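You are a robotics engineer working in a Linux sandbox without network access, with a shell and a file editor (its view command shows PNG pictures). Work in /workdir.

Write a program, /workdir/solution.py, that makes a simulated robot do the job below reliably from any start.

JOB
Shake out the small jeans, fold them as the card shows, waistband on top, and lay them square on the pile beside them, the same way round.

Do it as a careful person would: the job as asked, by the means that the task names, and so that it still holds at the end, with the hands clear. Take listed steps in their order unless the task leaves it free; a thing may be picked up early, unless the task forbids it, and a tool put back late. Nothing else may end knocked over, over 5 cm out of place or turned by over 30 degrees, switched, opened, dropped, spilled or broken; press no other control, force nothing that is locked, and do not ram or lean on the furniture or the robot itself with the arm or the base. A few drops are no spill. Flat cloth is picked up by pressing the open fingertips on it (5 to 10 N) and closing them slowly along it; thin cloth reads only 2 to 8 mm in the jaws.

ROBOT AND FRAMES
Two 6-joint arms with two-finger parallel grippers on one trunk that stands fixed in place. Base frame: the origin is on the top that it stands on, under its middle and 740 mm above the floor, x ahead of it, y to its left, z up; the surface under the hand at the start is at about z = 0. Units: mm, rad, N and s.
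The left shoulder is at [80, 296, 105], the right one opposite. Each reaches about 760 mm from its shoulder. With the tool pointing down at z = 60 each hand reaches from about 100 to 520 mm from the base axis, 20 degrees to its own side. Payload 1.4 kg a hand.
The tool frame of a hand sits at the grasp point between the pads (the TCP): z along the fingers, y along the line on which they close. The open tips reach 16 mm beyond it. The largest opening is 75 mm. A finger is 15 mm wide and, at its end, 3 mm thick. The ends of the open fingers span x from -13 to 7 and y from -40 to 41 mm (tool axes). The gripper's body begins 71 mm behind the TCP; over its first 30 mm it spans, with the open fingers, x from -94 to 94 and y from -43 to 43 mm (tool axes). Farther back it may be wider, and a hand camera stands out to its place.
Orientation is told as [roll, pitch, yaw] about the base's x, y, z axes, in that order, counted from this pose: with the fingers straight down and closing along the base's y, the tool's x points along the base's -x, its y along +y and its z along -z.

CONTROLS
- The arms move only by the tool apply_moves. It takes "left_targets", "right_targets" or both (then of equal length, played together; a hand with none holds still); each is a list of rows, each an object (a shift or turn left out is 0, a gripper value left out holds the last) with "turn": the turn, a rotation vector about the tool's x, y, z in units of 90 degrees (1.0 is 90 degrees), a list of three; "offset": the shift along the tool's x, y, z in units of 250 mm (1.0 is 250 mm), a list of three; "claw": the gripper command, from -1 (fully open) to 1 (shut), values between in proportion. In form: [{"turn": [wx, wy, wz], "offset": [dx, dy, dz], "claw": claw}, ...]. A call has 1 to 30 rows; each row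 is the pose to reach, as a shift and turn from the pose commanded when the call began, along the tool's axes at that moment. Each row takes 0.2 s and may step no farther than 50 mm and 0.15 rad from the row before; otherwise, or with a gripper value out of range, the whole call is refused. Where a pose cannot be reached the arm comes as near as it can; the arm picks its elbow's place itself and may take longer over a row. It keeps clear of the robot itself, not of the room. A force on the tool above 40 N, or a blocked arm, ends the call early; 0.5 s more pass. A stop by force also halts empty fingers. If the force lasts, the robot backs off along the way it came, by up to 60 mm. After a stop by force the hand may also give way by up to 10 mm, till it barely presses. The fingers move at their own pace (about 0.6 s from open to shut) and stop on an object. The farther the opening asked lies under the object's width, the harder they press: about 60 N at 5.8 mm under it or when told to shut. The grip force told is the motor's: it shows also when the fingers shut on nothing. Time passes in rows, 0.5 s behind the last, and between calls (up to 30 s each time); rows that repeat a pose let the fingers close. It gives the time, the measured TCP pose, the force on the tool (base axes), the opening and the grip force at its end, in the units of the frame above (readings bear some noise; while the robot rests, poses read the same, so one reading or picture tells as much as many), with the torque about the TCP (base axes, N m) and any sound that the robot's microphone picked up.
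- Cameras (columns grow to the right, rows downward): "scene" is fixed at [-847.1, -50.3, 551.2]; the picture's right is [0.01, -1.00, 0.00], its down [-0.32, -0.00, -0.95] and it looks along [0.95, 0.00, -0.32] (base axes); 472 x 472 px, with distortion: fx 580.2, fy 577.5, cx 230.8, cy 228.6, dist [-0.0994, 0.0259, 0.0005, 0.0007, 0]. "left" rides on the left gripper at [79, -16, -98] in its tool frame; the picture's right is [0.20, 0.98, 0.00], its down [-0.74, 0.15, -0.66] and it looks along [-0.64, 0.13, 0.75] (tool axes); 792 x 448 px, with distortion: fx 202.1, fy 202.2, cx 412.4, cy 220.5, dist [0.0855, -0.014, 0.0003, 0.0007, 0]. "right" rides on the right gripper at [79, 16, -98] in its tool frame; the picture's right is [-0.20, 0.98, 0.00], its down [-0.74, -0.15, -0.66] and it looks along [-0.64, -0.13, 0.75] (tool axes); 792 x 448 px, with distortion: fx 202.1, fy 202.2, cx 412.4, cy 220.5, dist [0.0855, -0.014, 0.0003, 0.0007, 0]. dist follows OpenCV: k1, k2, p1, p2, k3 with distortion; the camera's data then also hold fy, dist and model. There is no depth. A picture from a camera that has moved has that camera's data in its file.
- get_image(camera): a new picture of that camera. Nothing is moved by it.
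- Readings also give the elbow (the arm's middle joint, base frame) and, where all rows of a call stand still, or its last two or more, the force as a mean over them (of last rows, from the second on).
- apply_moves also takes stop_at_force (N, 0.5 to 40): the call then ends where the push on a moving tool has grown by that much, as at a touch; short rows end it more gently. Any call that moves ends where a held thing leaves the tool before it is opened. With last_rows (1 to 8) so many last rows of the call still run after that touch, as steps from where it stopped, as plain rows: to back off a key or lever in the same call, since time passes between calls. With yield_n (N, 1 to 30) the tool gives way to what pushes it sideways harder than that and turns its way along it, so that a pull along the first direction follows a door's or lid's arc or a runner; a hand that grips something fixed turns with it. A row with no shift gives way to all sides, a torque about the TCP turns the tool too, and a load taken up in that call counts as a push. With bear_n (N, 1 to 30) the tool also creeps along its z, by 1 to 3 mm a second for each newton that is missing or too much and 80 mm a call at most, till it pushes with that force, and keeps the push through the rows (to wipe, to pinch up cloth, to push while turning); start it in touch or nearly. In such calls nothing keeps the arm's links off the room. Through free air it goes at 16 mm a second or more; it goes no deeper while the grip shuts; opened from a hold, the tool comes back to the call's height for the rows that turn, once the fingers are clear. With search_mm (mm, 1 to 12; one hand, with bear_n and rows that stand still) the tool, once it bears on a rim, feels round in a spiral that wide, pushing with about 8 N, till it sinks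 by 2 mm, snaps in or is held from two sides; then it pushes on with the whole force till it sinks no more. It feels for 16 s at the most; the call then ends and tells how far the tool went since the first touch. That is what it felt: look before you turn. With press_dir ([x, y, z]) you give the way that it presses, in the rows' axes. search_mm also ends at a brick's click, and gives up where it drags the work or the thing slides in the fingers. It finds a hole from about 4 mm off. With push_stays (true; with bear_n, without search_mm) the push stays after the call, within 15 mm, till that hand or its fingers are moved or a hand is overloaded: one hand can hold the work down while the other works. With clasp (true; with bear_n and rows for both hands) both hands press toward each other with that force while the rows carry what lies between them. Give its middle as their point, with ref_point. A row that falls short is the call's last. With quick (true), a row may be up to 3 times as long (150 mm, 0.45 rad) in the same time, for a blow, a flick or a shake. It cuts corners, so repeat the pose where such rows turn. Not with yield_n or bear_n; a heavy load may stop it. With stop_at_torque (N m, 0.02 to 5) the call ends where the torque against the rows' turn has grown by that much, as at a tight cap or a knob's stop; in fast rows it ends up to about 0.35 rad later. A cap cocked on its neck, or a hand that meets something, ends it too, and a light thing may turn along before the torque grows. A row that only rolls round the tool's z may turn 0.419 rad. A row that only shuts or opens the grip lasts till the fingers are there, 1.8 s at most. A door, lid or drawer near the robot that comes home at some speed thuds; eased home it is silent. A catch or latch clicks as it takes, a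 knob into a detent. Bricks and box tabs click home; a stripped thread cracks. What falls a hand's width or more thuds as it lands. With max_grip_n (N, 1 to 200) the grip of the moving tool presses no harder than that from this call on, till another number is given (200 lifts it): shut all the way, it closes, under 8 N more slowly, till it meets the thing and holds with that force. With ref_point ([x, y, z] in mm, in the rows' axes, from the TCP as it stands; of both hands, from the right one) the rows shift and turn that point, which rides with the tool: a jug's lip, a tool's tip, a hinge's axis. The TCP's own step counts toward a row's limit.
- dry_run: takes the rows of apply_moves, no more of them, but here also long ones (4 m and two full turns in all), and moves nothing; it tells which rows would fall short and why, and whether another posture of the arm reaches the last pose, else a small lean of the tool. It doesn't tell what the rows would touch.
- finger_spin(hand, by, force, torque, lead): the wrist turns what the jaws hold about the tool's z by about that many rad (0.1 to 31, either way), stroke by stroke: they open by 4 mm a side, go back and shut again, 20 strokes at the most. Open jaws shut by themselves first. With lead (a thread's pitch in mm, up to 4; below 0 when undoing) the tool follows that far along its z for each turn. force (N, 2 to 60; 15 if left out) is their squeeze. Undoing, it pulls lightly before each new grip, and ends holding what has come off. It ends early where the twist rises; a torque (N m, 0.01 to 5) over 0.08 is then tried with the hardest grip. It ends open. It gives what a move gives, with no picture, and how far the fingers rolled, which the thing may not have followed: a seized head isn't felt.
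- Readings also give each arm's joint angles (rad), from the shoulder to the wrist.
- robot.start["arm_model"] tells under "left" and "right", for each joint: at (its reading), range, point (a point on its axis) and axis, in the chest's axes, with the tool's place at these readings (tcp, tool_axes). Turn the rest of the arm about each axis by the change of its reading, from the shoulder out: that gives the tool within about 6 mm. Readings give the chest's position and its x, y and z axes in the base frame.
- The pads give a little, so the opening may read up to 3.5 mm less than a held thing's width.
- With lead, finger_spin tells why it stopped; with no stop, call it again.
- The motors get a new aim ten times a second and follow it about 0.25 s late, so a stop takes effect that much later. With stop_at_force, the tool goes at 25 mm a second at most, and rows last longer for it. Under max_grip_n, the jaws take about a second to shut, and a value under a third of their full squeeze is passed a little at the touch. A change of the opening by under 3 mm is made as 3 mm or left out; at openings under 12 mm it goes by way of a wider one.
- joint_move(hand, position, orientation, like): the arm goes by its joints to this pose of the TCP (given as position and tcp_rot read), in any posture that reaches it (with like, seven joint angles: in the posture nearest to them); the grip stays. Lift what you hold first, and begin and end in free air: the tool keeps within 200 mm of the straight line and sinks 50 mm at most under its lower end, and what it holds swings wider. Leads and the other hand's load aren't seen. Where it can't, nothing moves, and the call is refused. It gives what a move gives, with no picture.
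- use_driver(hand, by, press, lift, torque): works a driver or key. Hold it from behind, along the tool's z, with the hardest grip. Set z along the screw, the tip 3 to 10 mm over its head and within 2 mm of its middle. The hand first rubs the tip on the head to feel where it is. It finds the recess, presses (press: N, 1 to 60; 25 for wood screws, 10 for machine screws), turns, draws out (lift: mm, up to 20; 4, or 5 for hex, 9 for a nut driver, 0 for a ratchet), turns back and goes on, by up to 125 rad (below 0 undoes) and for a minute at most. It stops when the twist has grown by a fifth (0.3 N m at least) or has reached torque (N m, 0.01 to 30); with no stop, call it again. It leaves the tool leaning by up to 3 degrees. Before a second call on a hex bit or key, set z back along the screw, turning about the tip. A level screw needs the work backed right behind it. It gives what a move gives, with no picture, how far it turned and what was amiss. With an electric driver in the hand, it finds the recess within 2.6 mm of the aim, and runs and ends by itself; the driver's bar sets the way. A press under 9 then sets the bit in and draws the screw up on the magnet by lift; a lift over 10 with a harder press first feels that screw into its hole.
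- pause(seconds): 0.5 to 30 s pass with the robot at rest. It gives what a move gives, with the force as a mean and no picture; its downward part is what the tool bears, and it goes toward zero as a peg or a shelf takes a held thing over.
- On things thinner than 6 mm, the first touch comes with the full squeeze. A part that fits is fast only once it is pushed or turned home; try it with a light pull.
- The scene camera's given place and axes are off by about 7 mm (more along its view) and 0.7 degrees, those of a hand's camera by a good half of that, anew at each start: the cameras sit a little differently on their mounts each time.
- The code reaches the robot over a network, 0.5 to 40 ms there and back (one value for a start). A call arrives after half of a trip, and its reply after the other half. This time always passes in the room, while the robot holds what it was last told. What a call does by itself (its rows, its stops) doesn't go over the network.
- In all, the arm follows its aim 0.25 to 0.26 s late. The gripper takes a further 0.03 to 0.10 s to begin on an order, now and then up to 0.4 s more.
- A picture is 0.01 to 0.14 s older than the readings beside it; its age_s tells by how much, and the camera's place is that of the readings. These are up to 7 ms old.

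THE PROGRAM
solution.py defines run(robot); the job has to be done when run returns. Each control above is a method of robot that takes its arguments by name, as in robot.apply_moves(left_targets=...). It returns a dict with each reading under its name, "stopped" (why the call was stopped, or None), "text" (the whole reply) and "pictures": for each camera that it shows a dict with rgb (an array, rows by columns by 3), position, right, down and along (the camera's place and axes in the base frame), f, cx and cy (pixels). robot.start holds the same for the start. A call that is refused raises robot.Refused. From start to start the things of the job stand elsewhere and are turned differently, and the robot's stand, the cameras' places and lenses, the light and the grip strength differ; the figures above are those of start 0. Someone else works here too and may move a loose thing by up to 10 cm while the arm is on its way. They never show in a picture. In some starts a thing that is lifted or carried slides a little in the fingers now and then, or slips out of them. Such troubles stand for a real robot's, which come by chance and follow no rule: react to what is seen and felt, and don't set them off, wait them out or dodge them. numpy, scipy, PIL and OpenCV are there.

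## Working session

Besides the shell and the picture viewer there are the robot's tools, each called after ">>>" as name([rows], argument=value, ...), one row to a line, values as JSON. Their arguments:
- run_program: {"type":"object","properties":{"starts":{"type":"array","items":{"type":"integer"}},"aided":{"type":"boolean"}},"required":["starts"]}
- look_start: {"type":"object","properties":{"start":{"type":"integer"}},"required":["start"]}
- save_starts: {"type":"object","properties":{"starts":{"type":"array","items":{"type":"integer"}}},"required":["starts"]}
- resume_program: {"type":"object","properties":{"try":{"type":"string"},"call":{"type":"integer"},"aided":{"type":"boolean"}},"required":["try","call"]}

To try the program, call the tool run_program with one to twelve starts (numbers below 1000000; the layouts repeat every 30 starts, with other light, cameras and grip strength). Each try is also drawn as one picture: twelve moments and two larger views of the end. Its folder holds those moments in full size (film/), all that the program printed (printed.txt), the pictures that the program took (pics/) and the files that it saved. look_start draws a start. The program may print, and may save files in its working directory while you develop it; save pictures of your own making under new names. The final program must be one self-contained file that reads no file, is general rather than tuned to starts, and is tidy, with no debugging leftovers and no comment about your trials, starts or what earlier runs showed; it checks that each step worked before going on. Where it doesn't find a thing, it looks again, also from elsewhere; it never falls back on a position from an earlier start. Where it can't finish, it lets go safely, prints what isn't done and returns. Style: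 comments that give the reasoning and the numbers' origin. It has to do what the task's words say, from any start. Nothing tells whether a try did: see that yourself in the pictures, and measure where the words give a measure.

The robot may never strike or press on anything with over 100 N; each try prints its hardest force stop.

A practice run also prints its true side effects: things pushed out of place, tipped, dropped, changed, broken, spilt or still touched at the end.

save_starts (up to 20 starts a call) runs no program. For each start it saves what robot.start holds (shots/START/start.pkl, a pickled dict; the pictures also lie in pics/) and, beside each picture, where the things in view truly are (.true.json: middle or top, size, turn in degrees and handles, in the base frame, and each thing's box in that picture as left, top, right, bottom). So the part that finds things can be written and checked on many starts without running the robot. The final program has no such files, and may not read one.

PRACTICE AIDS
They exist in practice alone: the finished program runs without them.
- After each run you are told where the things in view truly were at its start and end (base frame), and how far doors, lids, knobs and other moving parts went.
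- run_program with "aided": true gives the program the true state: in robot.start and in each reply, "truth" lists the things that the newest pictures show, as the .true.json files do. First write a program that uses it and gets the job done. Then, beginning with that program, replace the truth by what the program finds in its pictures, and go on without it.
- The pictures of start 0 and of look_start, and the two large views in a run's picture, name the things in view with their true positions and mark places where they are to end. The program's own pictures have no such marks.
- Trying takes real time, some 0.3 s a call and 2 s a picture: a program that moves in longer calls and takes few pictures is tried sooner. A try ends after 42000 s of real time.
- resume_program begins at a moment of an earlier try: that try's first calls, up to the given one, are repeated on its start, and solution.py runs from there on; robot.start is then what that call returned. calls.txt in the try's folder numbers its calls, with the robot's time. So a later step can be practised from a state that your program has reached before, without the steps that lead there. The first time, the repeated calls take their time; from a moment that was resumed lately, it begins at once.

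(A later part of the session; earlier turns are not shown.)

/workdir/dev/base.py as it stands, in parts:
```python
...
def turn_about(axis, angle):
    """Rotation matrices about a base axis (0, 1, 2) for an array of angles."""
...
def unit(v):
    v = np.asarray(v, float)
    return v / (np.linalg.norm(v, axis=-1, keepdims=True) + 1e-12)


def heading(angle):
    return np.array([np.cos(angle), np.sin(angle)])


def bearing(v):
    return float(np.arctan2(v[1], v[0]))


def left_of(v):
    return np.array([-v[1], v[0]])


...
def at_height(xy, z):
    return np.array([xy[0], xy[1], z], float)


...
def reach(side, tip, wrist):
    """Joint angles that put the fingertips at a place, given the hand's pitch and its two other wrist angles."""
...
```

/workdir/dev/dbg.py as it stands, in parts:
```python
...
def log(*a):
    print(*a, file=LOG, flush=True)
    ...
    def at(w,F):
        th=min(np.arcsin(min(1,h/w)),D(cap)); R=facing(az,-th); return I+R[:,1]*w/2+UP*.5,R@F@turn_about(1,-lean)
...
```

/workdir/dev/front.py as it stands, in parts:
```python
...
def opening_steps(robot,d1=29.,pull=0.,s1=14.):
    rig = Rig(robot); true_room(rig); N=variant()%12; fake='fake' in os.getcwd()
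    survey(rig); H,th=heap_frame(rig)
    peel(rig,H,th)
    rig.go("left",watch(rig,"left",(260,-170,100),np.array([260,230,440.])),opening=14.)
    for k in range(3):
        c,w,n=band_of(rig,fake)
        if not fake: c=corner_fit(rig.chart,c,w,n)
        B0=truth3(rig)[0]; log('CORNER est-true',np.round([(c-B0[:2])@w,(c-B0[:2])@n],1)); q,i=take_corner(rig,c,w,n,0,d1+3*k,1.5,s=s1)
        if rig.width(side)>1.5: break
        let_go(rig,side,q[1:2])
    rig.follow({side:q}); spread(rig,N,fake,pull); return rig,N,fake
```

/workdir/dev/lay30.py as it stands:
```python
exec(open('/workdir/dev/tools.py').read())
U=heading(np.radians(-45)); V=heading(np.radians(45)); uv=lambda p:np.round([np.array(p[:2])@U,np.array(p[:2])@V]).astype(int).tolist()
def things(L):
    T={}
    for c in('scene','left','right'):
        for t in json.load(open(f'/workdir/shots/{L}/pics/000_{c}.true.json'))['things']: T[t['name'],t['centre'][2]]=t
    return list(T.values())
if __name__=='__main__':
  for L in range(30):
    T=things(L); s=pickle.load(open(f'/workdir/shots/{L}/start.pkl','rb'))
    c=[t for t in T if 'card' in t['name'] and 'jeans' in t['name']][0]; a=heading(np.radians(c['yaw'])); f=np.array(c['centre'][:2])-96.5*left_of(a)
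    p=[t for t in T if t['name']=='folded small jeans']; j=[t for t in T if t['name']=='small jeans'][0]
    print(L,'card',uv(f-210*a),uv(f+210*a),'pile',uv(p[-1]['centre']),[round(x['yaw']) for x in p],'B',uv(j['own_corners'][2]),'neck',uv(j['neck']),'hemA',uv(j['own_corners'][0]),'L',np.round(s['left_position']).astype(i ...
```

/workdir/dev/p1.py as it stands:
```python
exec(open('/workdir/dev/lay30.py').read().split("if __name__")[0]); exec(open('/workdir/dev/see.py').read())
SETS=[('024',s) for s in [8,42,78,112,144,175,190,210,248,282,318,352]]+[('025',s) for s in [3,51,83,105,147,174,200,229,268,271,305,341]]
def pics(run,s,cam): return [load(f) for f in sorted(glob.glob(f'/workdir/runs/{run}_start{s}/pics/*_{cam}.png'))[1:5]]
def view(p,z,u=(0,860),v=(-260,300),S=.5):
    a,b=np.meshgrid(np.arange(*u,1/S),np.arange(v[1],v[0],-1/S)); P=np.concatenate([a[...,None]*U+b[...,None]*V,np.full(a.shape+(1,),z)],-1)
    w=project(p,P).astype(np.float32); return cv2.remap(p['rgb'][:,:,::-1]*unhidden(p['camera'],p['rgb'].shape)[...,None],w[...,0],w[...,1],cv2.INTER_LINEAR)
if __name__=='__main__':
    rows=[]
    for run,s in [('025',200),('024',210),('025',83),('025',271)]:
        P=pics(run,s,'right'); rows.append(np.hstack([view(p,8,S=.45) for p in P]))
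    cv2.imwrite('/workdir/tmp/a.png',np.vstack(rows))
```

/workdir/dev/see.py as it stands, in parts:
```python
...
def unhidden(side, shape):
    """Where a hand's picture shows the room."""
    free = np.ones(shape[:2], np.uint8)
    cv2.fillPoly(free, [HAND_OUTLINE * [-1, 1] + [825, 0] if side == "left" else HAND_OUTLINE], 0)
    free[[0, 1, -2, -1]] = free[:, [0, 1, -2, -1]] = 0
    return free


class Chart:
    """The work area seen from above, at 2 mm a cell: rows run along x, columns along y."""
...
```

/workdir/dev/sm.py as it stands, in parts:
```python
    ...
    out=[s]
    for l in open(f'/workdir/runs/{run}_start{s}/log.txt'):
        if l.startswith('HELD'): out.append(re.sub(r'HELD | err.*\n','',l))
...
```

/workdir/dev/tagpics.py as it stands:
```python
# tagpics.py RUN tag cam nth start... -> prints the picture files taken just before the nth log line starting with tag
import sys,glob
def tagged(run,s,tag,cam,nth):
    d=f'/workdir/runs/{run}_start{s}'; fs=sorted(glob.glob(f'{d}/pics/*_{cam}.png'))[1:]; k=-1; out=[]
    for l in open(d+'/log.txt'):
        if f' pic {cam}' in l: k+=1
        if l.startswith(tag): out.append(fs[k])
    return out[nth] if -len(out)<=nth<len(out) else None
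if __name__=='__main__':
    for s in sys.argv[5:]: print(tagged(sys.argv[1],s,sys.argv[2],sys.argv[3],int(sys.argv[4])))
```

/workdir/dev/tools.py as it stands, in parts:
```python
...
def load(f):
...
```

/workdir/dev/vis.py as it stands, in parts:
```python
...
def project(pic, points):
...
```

View /workdir/tmp/a.png

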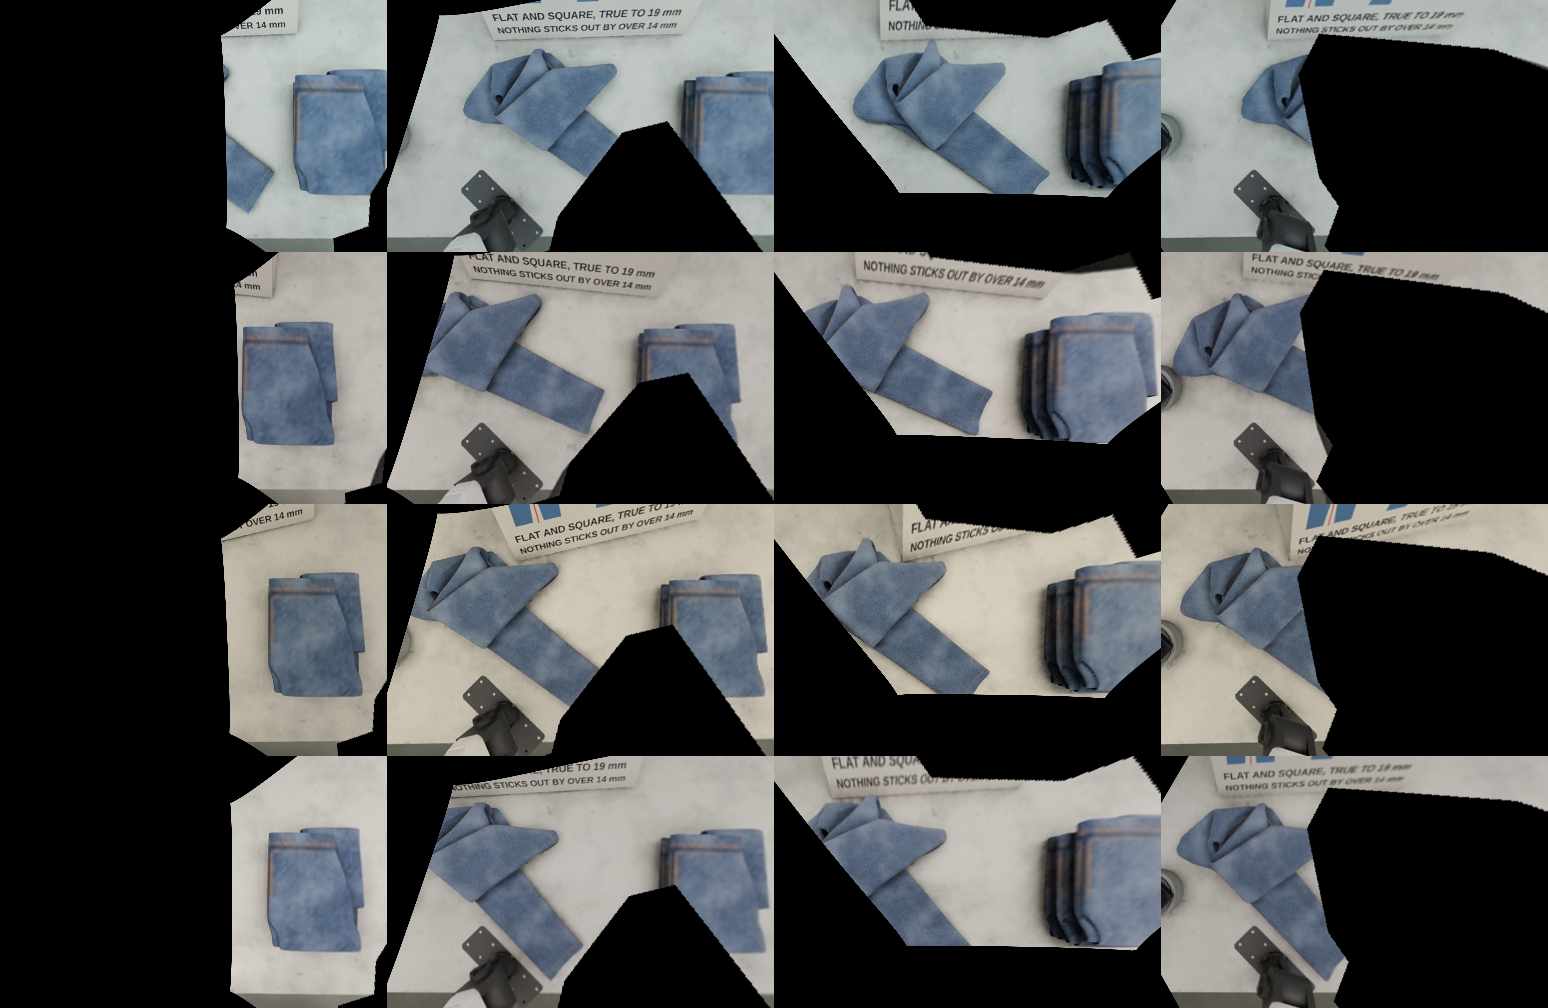

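```bash
cd /workdir; cat > dev/p2.py <<'E'
exec(open('/workdir/dev/p1.py').read().split("if __name__=='__main__':\n    rows")[0])
import time
CARD_HALF, CARD_LEAN = 210., np.radians(22.5)
def sampled(pic, points):
    rgb = cv2.GaussianBlur(pic["rgb"].astype(np.float32), (0, 0), 0.6)
    uv = project(pic, points).astype(np.float32)
    return cv2.remap(rgb, uv, None, cv2.INTER_LINEAR), cv2.remap(unhidden(pic["camera"], rgb.shape), uv, None, cv2.INTER_NEAREST) > 0
def agreement(pics, points, contrast):
    marks = []
    for pic in pics:
        rgb, seen = sampled(pic, points)
        light = np.log(rgb[..., 0] + 10)
        spots = cv2.GaussianBlur(light, (0, 0), 0.8) - cv2.GaussianBlur(light, (0, 0), 2.0)
        marks.append(np.tanh(spots / contrast) * ndimage.binary_erosion(seen, iterations=4, border_value=1))
    marks = np.array(marks)
    return marks.sum(0) ** 2 - (marks ** 2).sum(0)
def find_card(pics):
    def face(v, slant, cell):
        along = heading(bearing(U) + slant)
        a, s = np.meshgrid(np.arange(-400, 400, cell), np.arange(0, 280, cell))
        up = at_height(left_of(along) * np.sin(CARD_LEAN), np.cos(CARD_LEAN))
        foot = 380 * U + v * V
        return agreement(pics, at_height(foot, 0) + a[..., None] * at_height(along, 0) + s[..., None] * up, 0.15).sum(0), foot + a[0, :, None] * along, along
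    best = 240., 0.
    for cell, step, n in ((8., 16., 5), (4., 5., 2)):
        tries = [(best[0] + i * step, best[1] + j * step / 250) for i in range(-n, n + 1) for j in range(-n, n + 1)]
        sc = [face(*t, cell)[0].sum() for t in tries]
        best = tries[np.argmax(sc)]
        if cell==8: med=np.median(sc); mx=max(sc)
    fit, feet, along = face(*best, cell)
    share = np.cumsum(fit) / fit.sum()
    ends = feet[[np.argmax(share > 0.06), np.argmax(share > 0.94)]]
    return ends.mean(0), along, np.linalg.norm(ends[0]-ends[1]), mx, med
if __name__=='__main__':
  for run,s in SETS:
    P=pics(run,s,'right')[1:]+pics(run,s,'left'); t=time.time(); foot,along,*r=find_card(P)
    c=[t for t in things(s%30) if 'card' in t['name']][0]; a=heading(np.radians(c['yaw'])); f=np.array(c['centre'][:2])-96.5*left_of(a)
    print(s,'along',round((foot-f)@a),'off',round((foot-f)@left_of(a),1),'yaw',round(np.degrees(bearing(along))-c['yaw'],1),np.round(r),round(time.time()-t,1))
E
python3 dev/p2.py
```

```text
8 along -23 off 22.8 yaw 0.4 [ 368. 2285.  708.] 3.0
42 along -9 off 25.6 yaw 1.4 [ 368. 2377.  737.] 1.8
78 along -4 off 31.9 yaw 5.0 [ 388. 1782.  292.] 2.8
112 along -37 off 11.2 yaw 1.7 [ 340. 3369. 1008.] 1.6
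144 along -23 off 33.1 yaw 6.1 [ 376. 2895.  817.] 2.8
175 along -20 off 12.0 yaw -1.0 [ 352. 2870.  957.] 1.7
190 along -13 off 21.7 yaw 2.8 [ 372. 2186.  493.] 2.9
210 along -12 off 28.9 yaw 3.7 [ 360. 3311. 1096.] 1.7
248 along -23 off 23.8 yaw 0.4 [ 360. 1889.  562.] 2.8
282 along -11 off 21.5 yaw 2.5 [ 372. 2060.  638.] 1.7
318 along -20 off 15.5 yaw 2.5 [ 348. 2810.  596.] 3.0
352 along -39 off 11.1 yaw 1.7 [ 344. 3067. 1000.] 1.7
3 along -27 off 9.7 yaw -0.9 [ 332. 2765.  568.] 2.8
51 along -48 off 21.1 yaw -2.5 [ 388. 2534.  594.] 1.6
83 along -70 off 21.9 yaw 4.0 [ 428. 2662.  674.] 2.9
105 along -16 off 14.6 yaw 2.7 [ 348. 2691.  652.] 1.8
147 along -12 off 26.0 yaw 3.5 [ 352. 2388.  595.] 2.8
174 along -26 off 19.2 yaw 2.5 [ 368. 2217.  573.] 1.7
200 along -44 off 26.0 yaw -0.6 [ 320. 2907.  705.] 2.9
229 along -10 off 16.3 yaw 0.2 [ 348. 2266.  534.] 1.7
268 along -19 off 3.0 yaw -0.3 [ 340. 2390.  573.] 2.8
271 along -16 off -0.1 yaw 7.0 [ 356. 2489.  543.] 1.7
305 along -8 off 17.3 yaw -2.0 [ 336. 1280.  489.] 2.9
341 along -27 off 22.7 yaw 3.0 [ 380. 2887.  821.] 1.6
```

```bash
cd /workdir; cat > dev/p3.py <<'E'
exec(open('/workdir/dev/p2.py').read().split("if __name__=='__main__':\n  for")[0])
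ims=[]
for run,s in SETS[2:24:4]:
    P=pics(run,s,'right')[1:]+pics(run,s,'left')
    c=[t for t in things(s%30) if 'card' in t['name']][0]; along=heading(np.radians(c['yaw'])); f=np.array(c['centre'][:2])-96.5*left_of(along)
    def pts(off,lean,cell=3.):
        a, t = np.meshgrid(np.arange(-240, 240, cell), np.arange(320, -20, -cell)); up = at_height(left_of(along) * np.sin(lean), np.cos(lean))
        return at_height(f+off*left_of(along), 0) + a[..., None] * at_height(along, 0) + t[..., None] * up
    G=[(agreement(P,pts(o,np.radians(l)),.15).sum(),o,l) for o in range(-12,25,4) for l in range(18,44,2)]
    b=max(G); print(s,b,c)
    ims.append(np.hstack([sampled(p,pts(b[1],np.radians(b[2]),2.2))[0][:,:,::-1] for p in P]))
cv2.imwrite('/workdir/tmp/a.png',np.vstack(ims))
E
python3 dev/p3.py
```

```text
78 (np.float32(9069.971), 8, 30) {'name': 'jeans folding card', 'centre': [532.0, -3.0, 133.0], 'size': [420.0, 193.0, 265.0], 'yaw': -45.0, 'tilt': 0, 'foot_top_z': [0.0, 265.0], 'box': [489, 6, 831, 455]}
190 (np.float32(16024.122), 0, 32) {'name': 'jeans folding card', 'centre': [477.0, 41.0, 133.0], 'size': [420.0, 193.0, 265.0], 'yaw': -43.0, 'tilt': 0, 'foot_top_z': [0.0, 265.0], 'box': [541, -13, 828, 455]}
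318 (np.float32(21396.506), -4, 32) {'name': 'jeans folding card', 'centre': [532.0, -3.0, 133.0], 'size': [420.0, 193.0, 265.0], 'yaw': -45.0, 'tilt': 0, 'foot_top_z': [0.0, 265.0], 'box': [489, 6, 831, 455]}
83 (np.float32(12894.787), -4, 32) {'name': 'jeans folding card', 'centre': [556.0, -111.0, 133.0], 'size': [420.0, 193.0, 265.0], 'yaw': -32.0, 'tilt': 0, 'foot_top_z': [0.0, 265.0], 'box': [436, -13, 828, 455]}
200 (np.float32(16863.877), 4, 32) {'name': 'jeans folding card', 'centre': [536.0, -94.0, 133.0], 'size': [420.0, 193.0, 265.0], 'yaw': -43.0, 'tilt': 0, 'foot_top_z': [0.0, 265.0], 'box': [431, -13, 828, 455]}
305 (np.float32(9042.894), 4, 32) {'name': 'jeans folding card', 'centre': [491.0, -3.0, 133.0], 'size': [420.0, 193.0, 265.0], 'yaw': -49.0, 'tilt': 0, 'foot_top_z': [0.0, 265.0], 'box': [531, 36, 834, 455]}[ WARN:0@15.758] global loadsave.cpp:1063 imwrite_ Unsupported depth image for selected encoder is fallbacked to CV_8U.
```

View /workdir/tmp/a.png

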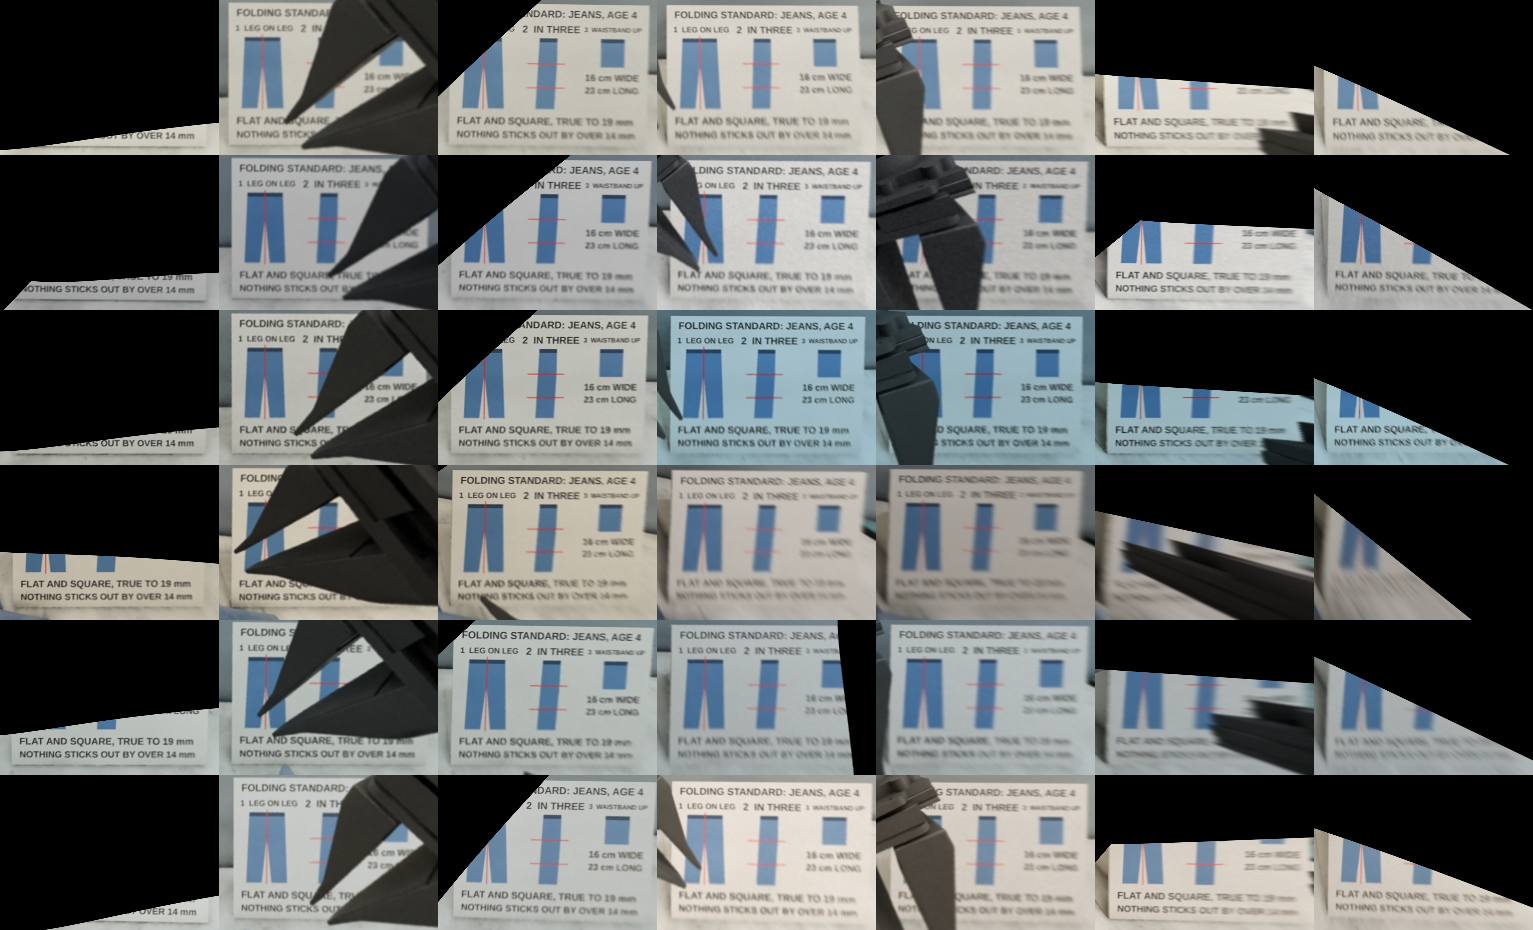

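```bash
cd /workdir; sed -i 's/np.radians(22.5)/np.radians(32)/; s/np.arange(0, 280, cell)/np.arange(0, 310, cell)/' dev/p2.py; python3 dev/p2.py
```

```text
8 along -21 off 0.1 yaw -1.0 [ 372. 2811.  930.] 2.3
42 along -11 off 3.3 yaw 0.0 [ 380. 2678. 1019.] 1.5
78 along -2 off 10.3 yaw 2.5 [ 376. 2134.  610.] 2.5
112 along -22 off 0.6 yaw 1.7 [ 368. 3715. 1166.] 1.5
144 along -43 off 1.6 yaw 0.2 [ 340. 3623.  933.] 2.5
175 along -9 off 1.3 yaw 0.2 [ 356. 3526. 1176.] 1.5
190 along -6 off -0.9 yaw 0.5 [ 356. 2517.  580.] 2.5
210 along -11 off 1.9 yaw 1.2 [ 356. 4089. 1300.] 1.6
248 along -13 off 1.6 yaw 0.1 [ 380. 2121.  776.] 2.6
282 along -9 off -1.7 yaw 0.0 [ 360. 2249.  871.] 1.6
318 along -8 off -0.8 yaw 1.1 [ 356. 3454.  990.] 2.5
352 along -18 off 0.7 yaw 1.7 [ 376. 3649. 1147.] 1.6
3 along -16 off -4.7 yaw 0.5 [ 332. 4808.  354.] 2.5
51 along -36 off 5.2 yaw 1.1 [ 340. 3832.  468.] 1.5
83 along -43 off -1.7 yaw 0.5 [ 388. 3611.  701.] 2.6
105 along -8 off -1.7 yaw 0.1 [ 340. 3704.  707.] 1.5
147 along -9 off 1.6 yaw -0.1 [ 344. 3233.  751.] 2.5
174 along -23 off 2.5 yaw 1.3 [ 364. 3000.  538.] 1.7
200 along -29 off 6.5 yaw 1.7 [ 344. 3674.  725.] 2.8
229 along -3 off -12.1 yaw -1.0 [ 336. 3232.  476.] 1.8
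268 along -9 off -12.6 yaw 2.0 [ 348. 3672.  490.] 2.9
271 along -2 off -17.3 yaw 4.7 [ 360. 2983.  627.] 1.7
305 along -7 off 4.5 yaw 0.3 [ 352. 1632.  552.] 2.7
341 along -45 off -1.4 yaw 0.7 [ 412. 3699.  958.] 1.8
```

```bash
cd /workdir; grep -h "calibration" runs/025_start{271,229,268,3}/log.txt; cat > dev/p4.py <<'E'
exec(open('/workdir/dev/p2.py').read().split("if __name__=='__main__':\n  for")[0])
def patches(denim, least=12000.):
    labels, n = ndimage.label(ndimage.binary_fill_holes(ndimage.binary_opening(denim, iterations=2)))
    found = [Chart.POINTS[labels == k] for k in range(1, n + 1)]
    return [p for p in found if len(p) * Chart.CELL ** 2 > least]
def box(points):
    middle, size, angle = cv2.minAreaRect(points.astype(np.float32))
    return np.array(middle), heading(np.radians(angle + 90 * (size[1] > size[0]))), max(size), min(size)
def card_of(s):
    c=[t for t in things(s%30) if 'card' in t['name']][0]; a=heading(np.radians(c['yaw'])); return np.array(c['centre'][:2])-96.5*left_of(a),a
def heap_pose(P):
    c=P.mean(0); d=np.linalg.norm(P-c,axis=1); leg=P[d>d.max()-110]; leg=leg[np.linalg.norm(leg-P[d.argmax()],axis=1)<180]
    ax=unit(c-leg.mean(0)); right=-left_of(ax)
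    far=(P-c)@unit(right+.45*ax); tip=P[far>far.max()-6].mean(0)
    ax2=unit(tip-leg.mean(0))
    return c,ax,tip,ax2
if __name__=='__main__':
  ims=[]
  for run,s in SETS:
    P=pics(run,s,'right'); f,a=card_of(s); table=((Chart.POINTS-f)@left_of(a)<20)&(Chart.POINTS@U>25)
    C=[Chart(p,15.) for p in P]; yes=sum(c.denim*1 for c in C); seen=sum(c.seen*1 for c in C); m=(yes>seen/2)&table
    ps=patches(m); fill=[len(p)*4/np.prod(box(p)[2:]) for p in ps]
    pile=ps[int(np.argmax(fill))]; heap=ps[int(np.argmin(fill))]; mid=pile.mean(0)
    g=np.arange(-150,150,2.5); G=mid+np.stack(np.meshgrid(g,g),-1); zs=np.arange(30,130,3.)
    sc=[agreement(P,np.dstack([G,np.full(G.shape[:2],z)]),.05).sum() for z in zs]; z=zs[np.argmax(sc)]
    c=Chart(P[0],z); top=min(patches(c.denim),key=lambda p:np.linalg.norm(p.mean(0)-mid)); b=box(top)
    tp=[t for t in things(s%30) if t['name']=='folded small jeans'][-1]['centre'][:2]
    j=[t for t in things(s%30) if t['name']=='small jeans'][0]; a0,b0=np.array([241.,-387]),np.array([279.,-27]); A,B=np.array(j['own_corners'][0][:2]),np.array(j['neck'][:2]); th=bearing(B-A)-bearing(b0-a0); back=lambda p:b0+turn_about(2,-th)[:2,:2]@(p-B)
    c,ax,tip,ax2=heap_pose(heap)
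    print(s,np.round(fill,2),'z',z,'pile',uv(b[0]-tp),round(np.degrees(bearing(b[1]))%180,1),np.round(b[2:]),'heap',len(heap)*4,back(c).round(),round(np.degrees(bearing(ax)-th),1),back(tip).round(),round(np.degrees(bearing(ax2)-th),1))
    ims.append(cv2.resize(m.astype(np.uint8)*255,None,fx=.4,fy=.4))
  cv2.imwrite('/workdir/tmp/a.png',np.vstack([np.hstack(ims[i:i+6]) for i in range(0,24,6)]))
E
python3 dev/p4.py
```

```text
calibration right 192 1.2 [-0.  -0.2 -0.1  2.   1.1 -2.6] [ 8.3  5.4 -3.8] [ 0.  -0.  -0.6] [ 1.5 -0.1 -1.5 -0.  -0.3 -0. ]
calibration left 754 2.09 [ 0.  -0.5 -0.3 -5.2  0.8 -1.9] [-21.2   5.6   2.1] [ 0.8 -2.5  2.7] [ 4.3 -1.5  2.5  0.5  0.4  0. ]
calibration right 157 1.98 [-0.   0.1 -0.2 -1.2 -0.1  2.7] [-5.8 -2.4  0.8] [-0.   0.  -0.1] [ 2.2  3.  -0.8 -0.1 -0.  -0.1]
calibration left 568 2.13 [-0.   0.4  0.3 -0.1  0.7 -2.1] [-1.6 16.2  2.5] [-2.7 12.7  0.2] [ 1.1  1.3  0.7 -0.3  0.  -0. ]
calibration right 174 2.48 [ 0.  -0.3 -0.3  1.7 -1.   3.6] [ 5.8 -5.5  0. ] [-0.  -0.   4.1] [ 4.1  1.4 -6.4  0.2 -0.2 -0. ]
calibration left 704 1.94 [-0.   0.4  0.2 -3.3  0.7  1.3] [-10.7  11.9   3.6] [ 2.   8.2 -0.9] [ 1.8 -2.3  3.3 -0.1  0.   0.1]
calibration right 143 1.8 [-0.  -0.3 -0.2 -1.3  0.7  0.6] [-6.   1.6 -2.7] [-0.   0.  -1.5] [-4.2  1.4  2.  -0.2 -0.6 -0.1]
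calibration left 532 1.66 [-0.  -0.4 -0.1 -1.8  0.2 -2.6] [-8.2 10.9 -2.6] [-0.6  6.9 -1.9] [ 2.8  0.2  3.9 -0.3  0.1 -0. ]
8 [0.57 0.82] z 69.0 pile [-4, -6] 45.0 [233. 184.] heap 64012 [ 219. -123.] 103.7 [368. -87.] 65.4
42 [0.58 0.84] z 69.0 pile [-3, -7] 45.0 [236. 185.] heap 65636 [ 216. -124.] 104.0 [371. -90.] 64.2
78 [0.58 0.75] z 72.0 pile [3, -1] 45.0 [235. 184.] heap 64752 [ 215. -123.] 106.2 [364. -87.] 66.5
112 [0.58 0.77] z 69.0 pile [3, 1] 45.0 [236. 184.] heap 64912 [ 214. -128.] 105.3 [364. -89.] 66.9
144 [0.57 0.8 ] z 66.0 pile [2, -1] 45.0 [238. 185.] heap 65764 [ 217. -122.] 104.5 [371. -88.] 65.1
175 [0.58 0.75] z 69.0 pile [1, -2] 43.4 [236. 184.] heap 63920 [ 219. -125.] 104.2 [365. -87.] 66.9
190 [0.58 0.83] z 69.0 pile [1, -2] 45.0 [236. 184.] heap 66268 [ 218. -129.] 104.6 [372. -92.] 65.4
210 [0.58 0.82] z 69.0 pile [1, -3] 45.0 [236. 182.] heap 65960 [ 217. -126.] 104.4 [369. -88.] 65.8
248 [0.59 0.71] z 69.0 pile [-4, -8] 45.0 [233. 184.] heap 63604 [ 219. -123.] 103.7 [361. -84.] 67.0
282 [0.58 0.76] z 69.0 pile [-1, -6] 45.0 [235. 185.] heap 64228 [ 218. -125.] 104.0 [366. -88.] 65.7
318 [0.58 0.81] z 69.0 pile [3, -1] 45.0 [235. 184.] heap 65192 [ 217. -130.] 105.4 [371. -93.] 65.2
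352 [0.58 0.76] z 66.0 pile [3, 1] 45.0 [236. 184.] heap 64480 [ 214. -128.] 105.4 [363. -90.] 67.3
3 [0.57 0.82] z 69.0 pile [-1, -5] 45.0 [236. 184.] heap 64068 [ 217. -126.] 104.1 [367. -90.] 65.5
51 [0.56 0.76] z 66.0 pile [3, -3] 43.5 [238. 185.] heap 62988 [ 221. -130.] 103.8 [374. -90.] 64.2
83 [0.55 0.81] z 69.0 pile [2, 1] 45.0 [236. 185.] heap 62244 [ 217. -134.] 105.9 [369. -89.] 65.0
105 [0.58 0.82] z 72.0 pile [4, -2] 45.0 [236. 185.] heap 65908 [ 220. -129.] 104.3 [373. -90.] 65.2
147 [0.58 0.76] z 69.0 pile [2, -4] 45.0 [233. 182.] heap 64456 [ 218. -126.] 104.8 [366. -90.] 66.3
174 [0.58 0.78] z 66.0 pile [-1, 1] 45.0 [233. 184.] heap 62976 [ 216. -124.] 104.7 [363. -87.] 66.6
200 [0.58 0.83] z 69.0 pile [2, -1] 45.0 [239. 190.] heap 65952 [ 218. -127.] 104.0 [374. -90.] 64.7
229 [0.58 0.82] z 69.0 pile [1, -4] 45.0 [238. 187.] heap 66588 [ 217. -125.] 104.3 [370. -90.] 65.2
268 [0.58 0.75] z 69.0 pile [5, -1] 44.1 [236. 184.] heap 64044 [ 219. -126.] 104.7 [361. -83.] 68.5
271 [0.58 0.8 ] z 69.0 pile [-1, -3] 45.0 [235. 182.] heap 64148 [ 218. -128.] 104.6 [370. -92.] 65.4
305 [0.56 0.74] z 69.0 pile [-3, -7] 45.0 [235. 184.] heap 62812 [ 222. -121.] 102.9 [377. -91.] 62.8
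341 [0.57 0.83] z 69.0 pile [0, -4] 45.0 [235. 184.] heap 65220 [ 220. -123.] 104.0 [373. -88.] 64.6
```

```bash
cd /workdir; cat > dev/p5.py <<'E'
exec(open('/workdir/dev/p4.py').read().split("if __name__=='__main__':\n  ims")[0])
def edge(points, origin, out, span, reach=(-40., 30.)):
    """line through the outermost points: place nearest origin, outward normal, share of it that is straight"""
    along = left_of(out); s, t = (points - origin) @ along, (points - origin) @ out
    keep = (t > reach[0]) & (t < reach[1])
    marks = np.arange(*span, 5.0)
    rim = np.array([t[keep & (abs(s - m) < 2.5)].max(initial=reach[0]) for m in marks]) + Chart.CELL / 2
    a, b = least_squares(lambda x: x[0] + x[1] * marks - rim, [np.median(rim), 0], loss="cauchy", f_scale=2.0).x
    return origin + a * out, unit(out - b * along), np.mean((abs(a + b * marks - rim) < 4) & (rim > reach[0] + 4) & (rim < reach[1] - 4))
if __name__=='__main__':
  ims=[]
  for run,s in SETS:
    P=pics(run,s,'right'); f,a=card_of(s); table=((Chart.POINTS-f)@left_of(a)<20)&(Chart.POINTS@U>25)
    C=[Chart(p,15.) for p in P]; yes=sum(c.denim*1 for c in C); seen=sum(c.seen*1 for c in C); m=(yes>seen/2)&table
    ps=patches(m); fill=[len(p)*4/np.prod(box(p)[2:]) for p in ps]
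    pile=ps[int(np.argmax(fill))]; heap=ps[int(np.argmin(fill))]; mid=pile.mean(0)
    ch=Chart(P[0],69.); top=min(patches(ch.denim),key=lambda p:np.linalg.norm(p.mean(0)-mid)); b=box(top)
    d=top-b[0]; inner=top[(abs(d@b[1])<b[2]/2-14)&(abs(d@left_of(b[1]))<b[3]/2-45)]; bl=ch.at(ch.blue,inner); st=inner[bl<np.percentile(bl,4)]
    c,ax,tip,ax2=heap_pose(heap); B=c-15*ax-78*left_of(ax); n=heading(bearing(ax)-np.radians(102))
    fs=sorted(glob.glob(f'/workdir/runs/{run}_start{s}/pics/*_right.png'))
    if len(fs)<6: continue
    p=load(fs[5]); ch=Chart(p,8.); pts=ch.POINTS[ch.denim]; B0=B
    for k in range(2):
        B,n,q=edge(pts,B,n,(15,85)); w=left_of(n); ss,t=(pts-B)@w,(pts-B)@n; ss=ss[(t>-15)&(t<-4)&(abs(ss)<35)]; B=B+w*np.percentile(ss,2)
    L=open(f'/workdir/runs/{run}_start{s}/log.txt').read().split('\n'); k=[i for i,l in enumerate(L) if l.startswith('CORNER')][0]; l=[l for l in L[:k] if 'own_corners' in l][-1]; T=np.array(eval(l[l.index('{'):])['own_corners'][2][:2])
    print(s,'stitch',np.round(np.median((st-b[0])@V)),'q',round(q,2),'guess-est',np.round([(B0-B)@w,(B0-B)@n]),'est-true',np.round([(B-T)@w,(B-T)@n]),round(np.degrees(bearing(ax)-bearing(n))),L[k])
    u0,v0=uv(B); im=view(p,8,(u0-110,u0+70),(v0-70,v0+130),1.2); px=lambda P:(int((P@U-u0+110)*1.2),int((v0+130-P@V)*1.2)); cv2.line(im,px(B),px(B+85*w),(0,0,255)); cv2.circle(im,px(T),2,(0,255,0),-1); ims.append(im)
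  ims.append(im*0); cv2.imwrite('/workdir/tmp/a.png',np.vstack([np.hstack(ims[i:i+6]) for i in range(0,24,6)]))
E
python3 dev/p5.py
```

```text
8 stitch 87.0 q 1.0 guess-est [ 9. -1.] est-true [-3.  3.] 101 CORNER est-true [-3.  3.]
42 stitch 87.0 q 1.0 guess-est [ 9. -3.] est-true [-6.  1.] 100 CORNER est-true [-5.8  1.5]
78 stitch 90.0 q 1.0 guess-est [15. -1.] est-true [-7. -1.] 101 CORNER est-true [-6.5 -1.6]
112 stitch 88.0 q 1.0 guess-est [ 7. -2.] est-true [-6. -2.] 99 CORNER est-true [-5.6 -2.9]
144 stitch 87.0 q 1.0 guess-est [11. -2.] est-true [-4.  0.] 100 CORNER est-true [-4.1  0.1]
175 stitch 87.0 q 1.0 guess-est [9. 1.] est-true [-6. -0.] 101 CORNER est-true [-5.7 -0.4]
190 stitch 87.0 q 1.0 guess-est [ 5. -2.] est-true [-5.  2.] 100 CORNER est-true [-5.   1.4]
210 stitch 87.0 q 1.0 guess-est [ 7. -0.] est-true [-6.  0.] 99 CORNER est-true [-5.7 -0.5]
248 stitch 83.0 q 1.0 guess-est [ 7. -0.] est-true [-2.  1.] 100 CORNER est-true [-1.9  0.5]
282 stitch 89.0 q 1.0 guess-est [ 6. -2.] est-true [-2.  3.] 100 CORNER est-true [-2.1  2. ]
318 stitch 86.0 q 1.0 guess-est [ 7. -4.] est-true [-8.  3.] 99 CORNER est-true [-7.7  2.5]
352 stitch 86.0 q 1.0 guess-est [ 7. -3.] est-true [-6. -0.] 99 CORNER est-true [-5.6 -0.3]
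3 stitch 88.0 q 1.0 guess-est [ 9. -2.] est-true [-6.  2.] 101 CORNER est-true [-5.7  1.8]
51 stitch 88.0 q 1.0 guess-est [-0. -1.] est-true [-2.  4.] 99 CORNER est-true [-2.3  3. ]
83 stitch 87.0 q 1.0 guess-est [ 3. -4.] est-true [-6.  3.] 99 CORNER est-true [-6.3  2.4]
105 stitch 88.0 q 1.0 guess-est [ 2. -0.] est-true [-3.  2.] 99 CORNER est-true [-2.5  2. ]
147 stitch 88.0 q 1.0 guess-est [ 6. -2.] est-true [-3.  2.] 99 CORNER est-true [-3.4  1.3]
174 stitch 81.0 q 1.0 guess-est [ 8. -1.] est-true [-1.  0.] 101 CORNER est-true [-0.5 -0.1]
200 stitch 87.0 q 1.0 guess-est [ 9. -5.] est-true [-6.  7.] 99 CORNER est-true [-6.6  6.4]
229 stitch 88.0 q 1.0 guess-est [ 7. -2.] est-true [-4.  1.] 99 CORNER est-true [-3.5  1. ]
268 stitch 87.0 q 1.0 guess-est [ 7. -3.] est-true [-1.  6.] 101 CORNER est-true [-1.3  5.4]
305 stitch 76.0 q 1.0 guess-est [ 8. -0.] est-true [-1.  5.] 100 CORNER est-true [-0.8  4.3]
341 stitch 88.0 q 1.0 guess-est [9. 1.] est-true [-4.  1.] 99 CORNER est-true [-4.   0.4]
```

View /workdir/tmp/a.png

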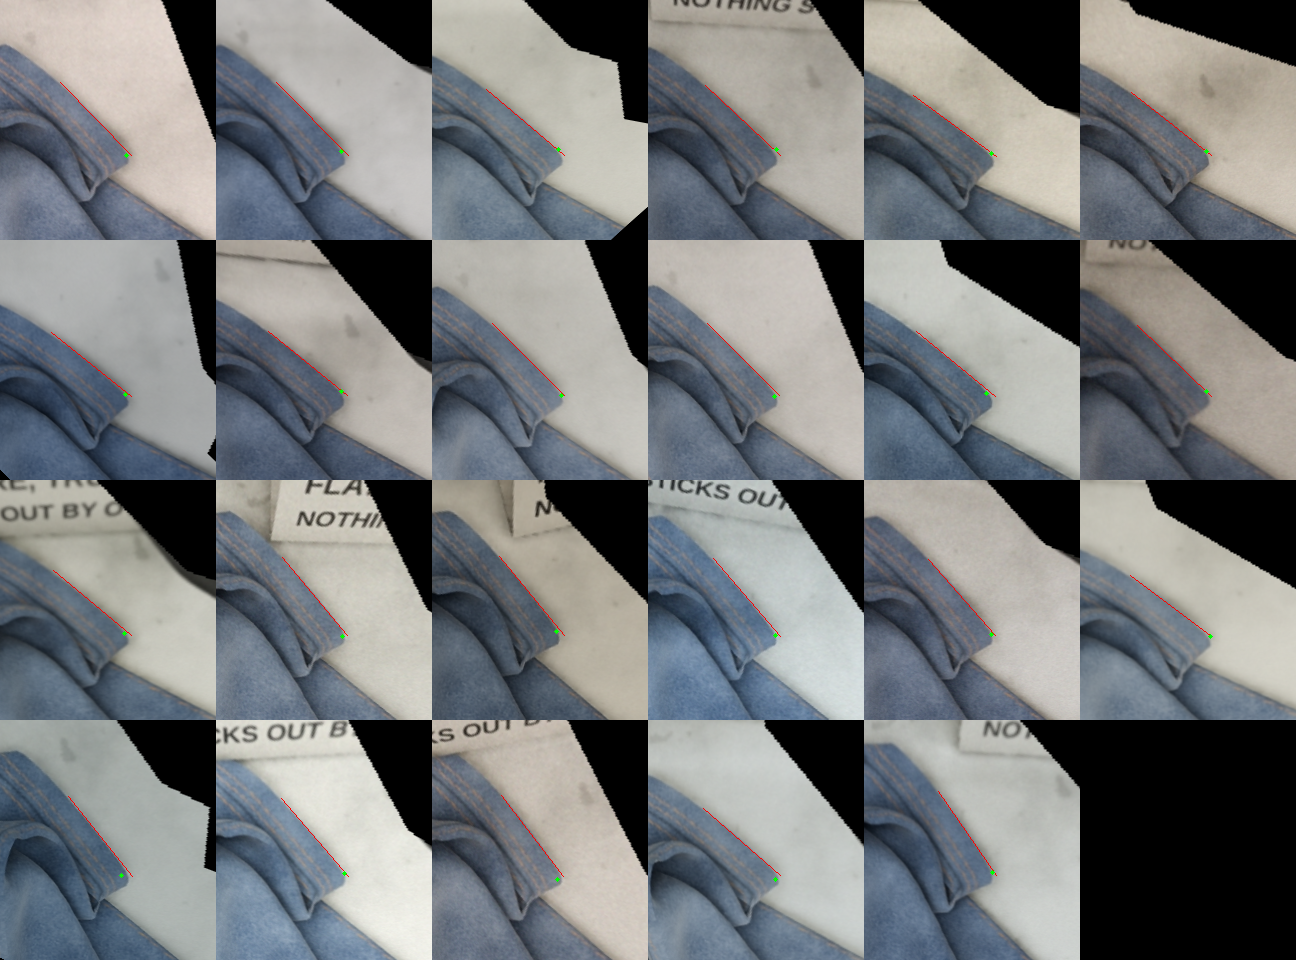

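```bash
cd /workdir
cd dev; WH=300,230 S=0.75 K=6 python3 zoom.py 024 "LAY:0:left:420/50/10" 8 42 78 112 144 175 190 210 248 282 318 352; cp ../tmp/a.png ../tmp/b.png; WH=300,230 S=0.75 K=6 python3 zoom.py 025 "LAY:0:left:420/50/10" 3 51 83 105 147 174 200 229 268 305 341; python3 -c "
import cv2,numpy as np
cv2.imwrite('../tmp/a.png',np.vstack([cv2.imread('../tmp/b.png'),cv2.imread('../tmp/a.png')]))"; cd ../runs; for d in 024_* 025_*; do echo $d $(grep -h "^HANG\|^LAY" $d/log.txt | tr -d ' ,' | sed 's/^$//' >/dev/null; grep -h "^PAR\|^HANG\|^LAY" $d/log.txt | tr -d ',' | tr '\n' ' '); done
```

```text
024_start112 PAR 17 23 0 HANG [[2 13 -6] [30 -18 -198] [23 0 -104]] 3.0 LAY 224.0 [[453 -99 25] [461 -93 21] [427 127 7] [442 11 6]] 0.38
024_start144 PAR 21 23 0 HANG [[9 -1 -10] [45 6 -188] [21 11 -90]] 4.8 LAY 219.0 [[452 -96 24] [462 -96 28] [445 121 9] [449 2 5]] 0.41
024_start175 PAR 25 23 0 HANG [[10 -5 -6] [55 11 -200] [34 11 -103]] 4.0 LAY 227.0 [[454 -97 23] [466 -100 30] [421 122 11] [443 8 8]] 0.37
024_start190 PAR 17 18 35 HANG [[-1 7 -5] [45 -13 -200] [29 1 -104]] 2.7 LAY 222.0 [[460 -132 25] [467 -127 23] [423 91 10] [443 -25 6]] 0.38
024_start210 PAR 21 18 35 HANG [[4 5 -4] [47 -24 -198] [31 -7 -102]] 2.8 LAY 221.0 [[460 -130 25] [467 -125 25] [436 93 9] [450 -24 5]] 0.4
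024_start248 PAR 25 18 35 HANG [[8 -7 -3] [51 10 -197] [31 1 -101]] 3.1 LAY 224.0 [[457 -130 23] [473 -132 30] [413 83 15] [442 -26 6]] 0.38
024_start282 PAR 17 23 35 HANG [[1 2 -4] [49 -20 -199] [31 -6 -103]] 2.8 LAY 221.0 [[461 -132 24] [470 -127 21] [435 91 12] [453 -24 5]] 0.4
024_start318 PAR 21 23 35 HANG [[6 2 -5] [33 15 -187] [14 16 -85]] 4.5 LAY 187.0 [[460 -130 26] [467 -130 32] [428 50 2] [450 -33 10]] 0.41
024_start352 PAR 25 23 35 HANG [[3 2 -8] [47 20 -196] [20 15 -96]] 4.0 LAY 205.0 [[461 -130 24] [468 -132 30] [419 66 2] [445 -24 9]] 0.39
024_start42 PAR 21 18 0 HANG [[4 1 -3] [30 -41 -200] [26 -19 -104]] 3.5 LAY 180.0 [[453 -96 23] [465 -93 24] [427 82 2] [457 11 9]] 0.4
024_start78 PAR 25 18 0 HANG [[11 2 -7] [40 31 -185] [19 25 -86]] 3.8 LAY 219.0 [[454 -99 26] [462 -97 31] [419 117 7] [439 -1 7]] 0.37
024_start8 PAR 17 18 0 HANG [[4 1 -2] [30 -29 -199] [24 -14 -103]] 2.6 LAY 222.0 [[452 -98 23] [465 -95 23] [419 122 9] [441 7 6]] 0.4
025_start105 PAR 18 17 35 HANG [[0 6 -7] [24 -25 -203] [20 -11 -109]] 3.5 LAY 219.0 [[461 -131 24] [467 -125 21] [445 93 8] [455 -20 6]] 0.42
025_start147 PAR 18 22 35 HANG [[-2 2 -10] [38 -27 -205] [22 -15 -110]] 3.1 LAY 213.0 [[460 -132 24] [471 -126 21] [432 83 3] [450 -22 5]] 0.4
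025_start174 PAR 18 22 35 HANG [[8 1 -7] [39 20 -186] [18 18 -87]] 3.9 LAY 221.0 [[462 -131 25] [475 -132 30] [433 84 9] [453 -32 7]] 0.4
025_start200 PAR 18 22 35 HANG [[-2 10 -1] [49 8 -198] [27 7 -102]] 2.8 LAY 148.0 [[462 -130 24] [467 -128 21] [403 4 2] [474 -31 15]] 0.4
025_start229 PAR 18 22 35 HANG [[0 5 -7] [38 -20 -201] [26 -5 -105]] 3.4 LAY 193.0 [[461 -130 25] [470 -124 22] [434 64 1] [459 -18 6]] 0.38
025_start268 PAR 18 26 35 HANG [[0 0 -12] [36 17 -209] [20 17 -110]] 2.8 LAY 203.0 [[459 -131 24] [467 -131 27] [418 64 3] [446 -26 7]] 0.39
025_start271 PAR 18 26 35
025_start3 PAR 18 17 35 HANG [[5 4 -1] [46 -8 -197] [26 -8 -102]] 2.7 LAY 174.0 [[461 -130 22] [472 -127 22] [438 43 2] [467 -23 5]] 0.4
025_start305 PAR 18 26 35 HANG [[2 -2 0] [41 -7 -200] [26 -4 -103]] 3.4 LAY 183.0 [[461 -130 26] [474 -127 26] [435 50 2] [464 -23 6]] 0.4
025_start341 PAR 18 26 35 HANG [[6 -2 -6] [22 -46 -203] [20 -31 -108]] 3.2 LAY 176.0 [[461 -131 24] [474 -127 23] [429 42 2] [466 -22 8]] 0.39
025_start51 PAR 18 17 35 HANG [[1 1 -9] [43 -28 -202] [29 -11 -106]] 2.3 LAY 223.0 [[460 -131 24] [469 -125 19] [414 91 10] [441 -21 6]] 0.38
025_start83 PAR 18 17 35 HANG [[-2 9 -3] [28 -18 -202] [22 -6 -106]] 2.4 LAY 199.0 [[460 -131 25] [463 -127 23] [443 71 2] [453 -24 4]] 0.43
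```

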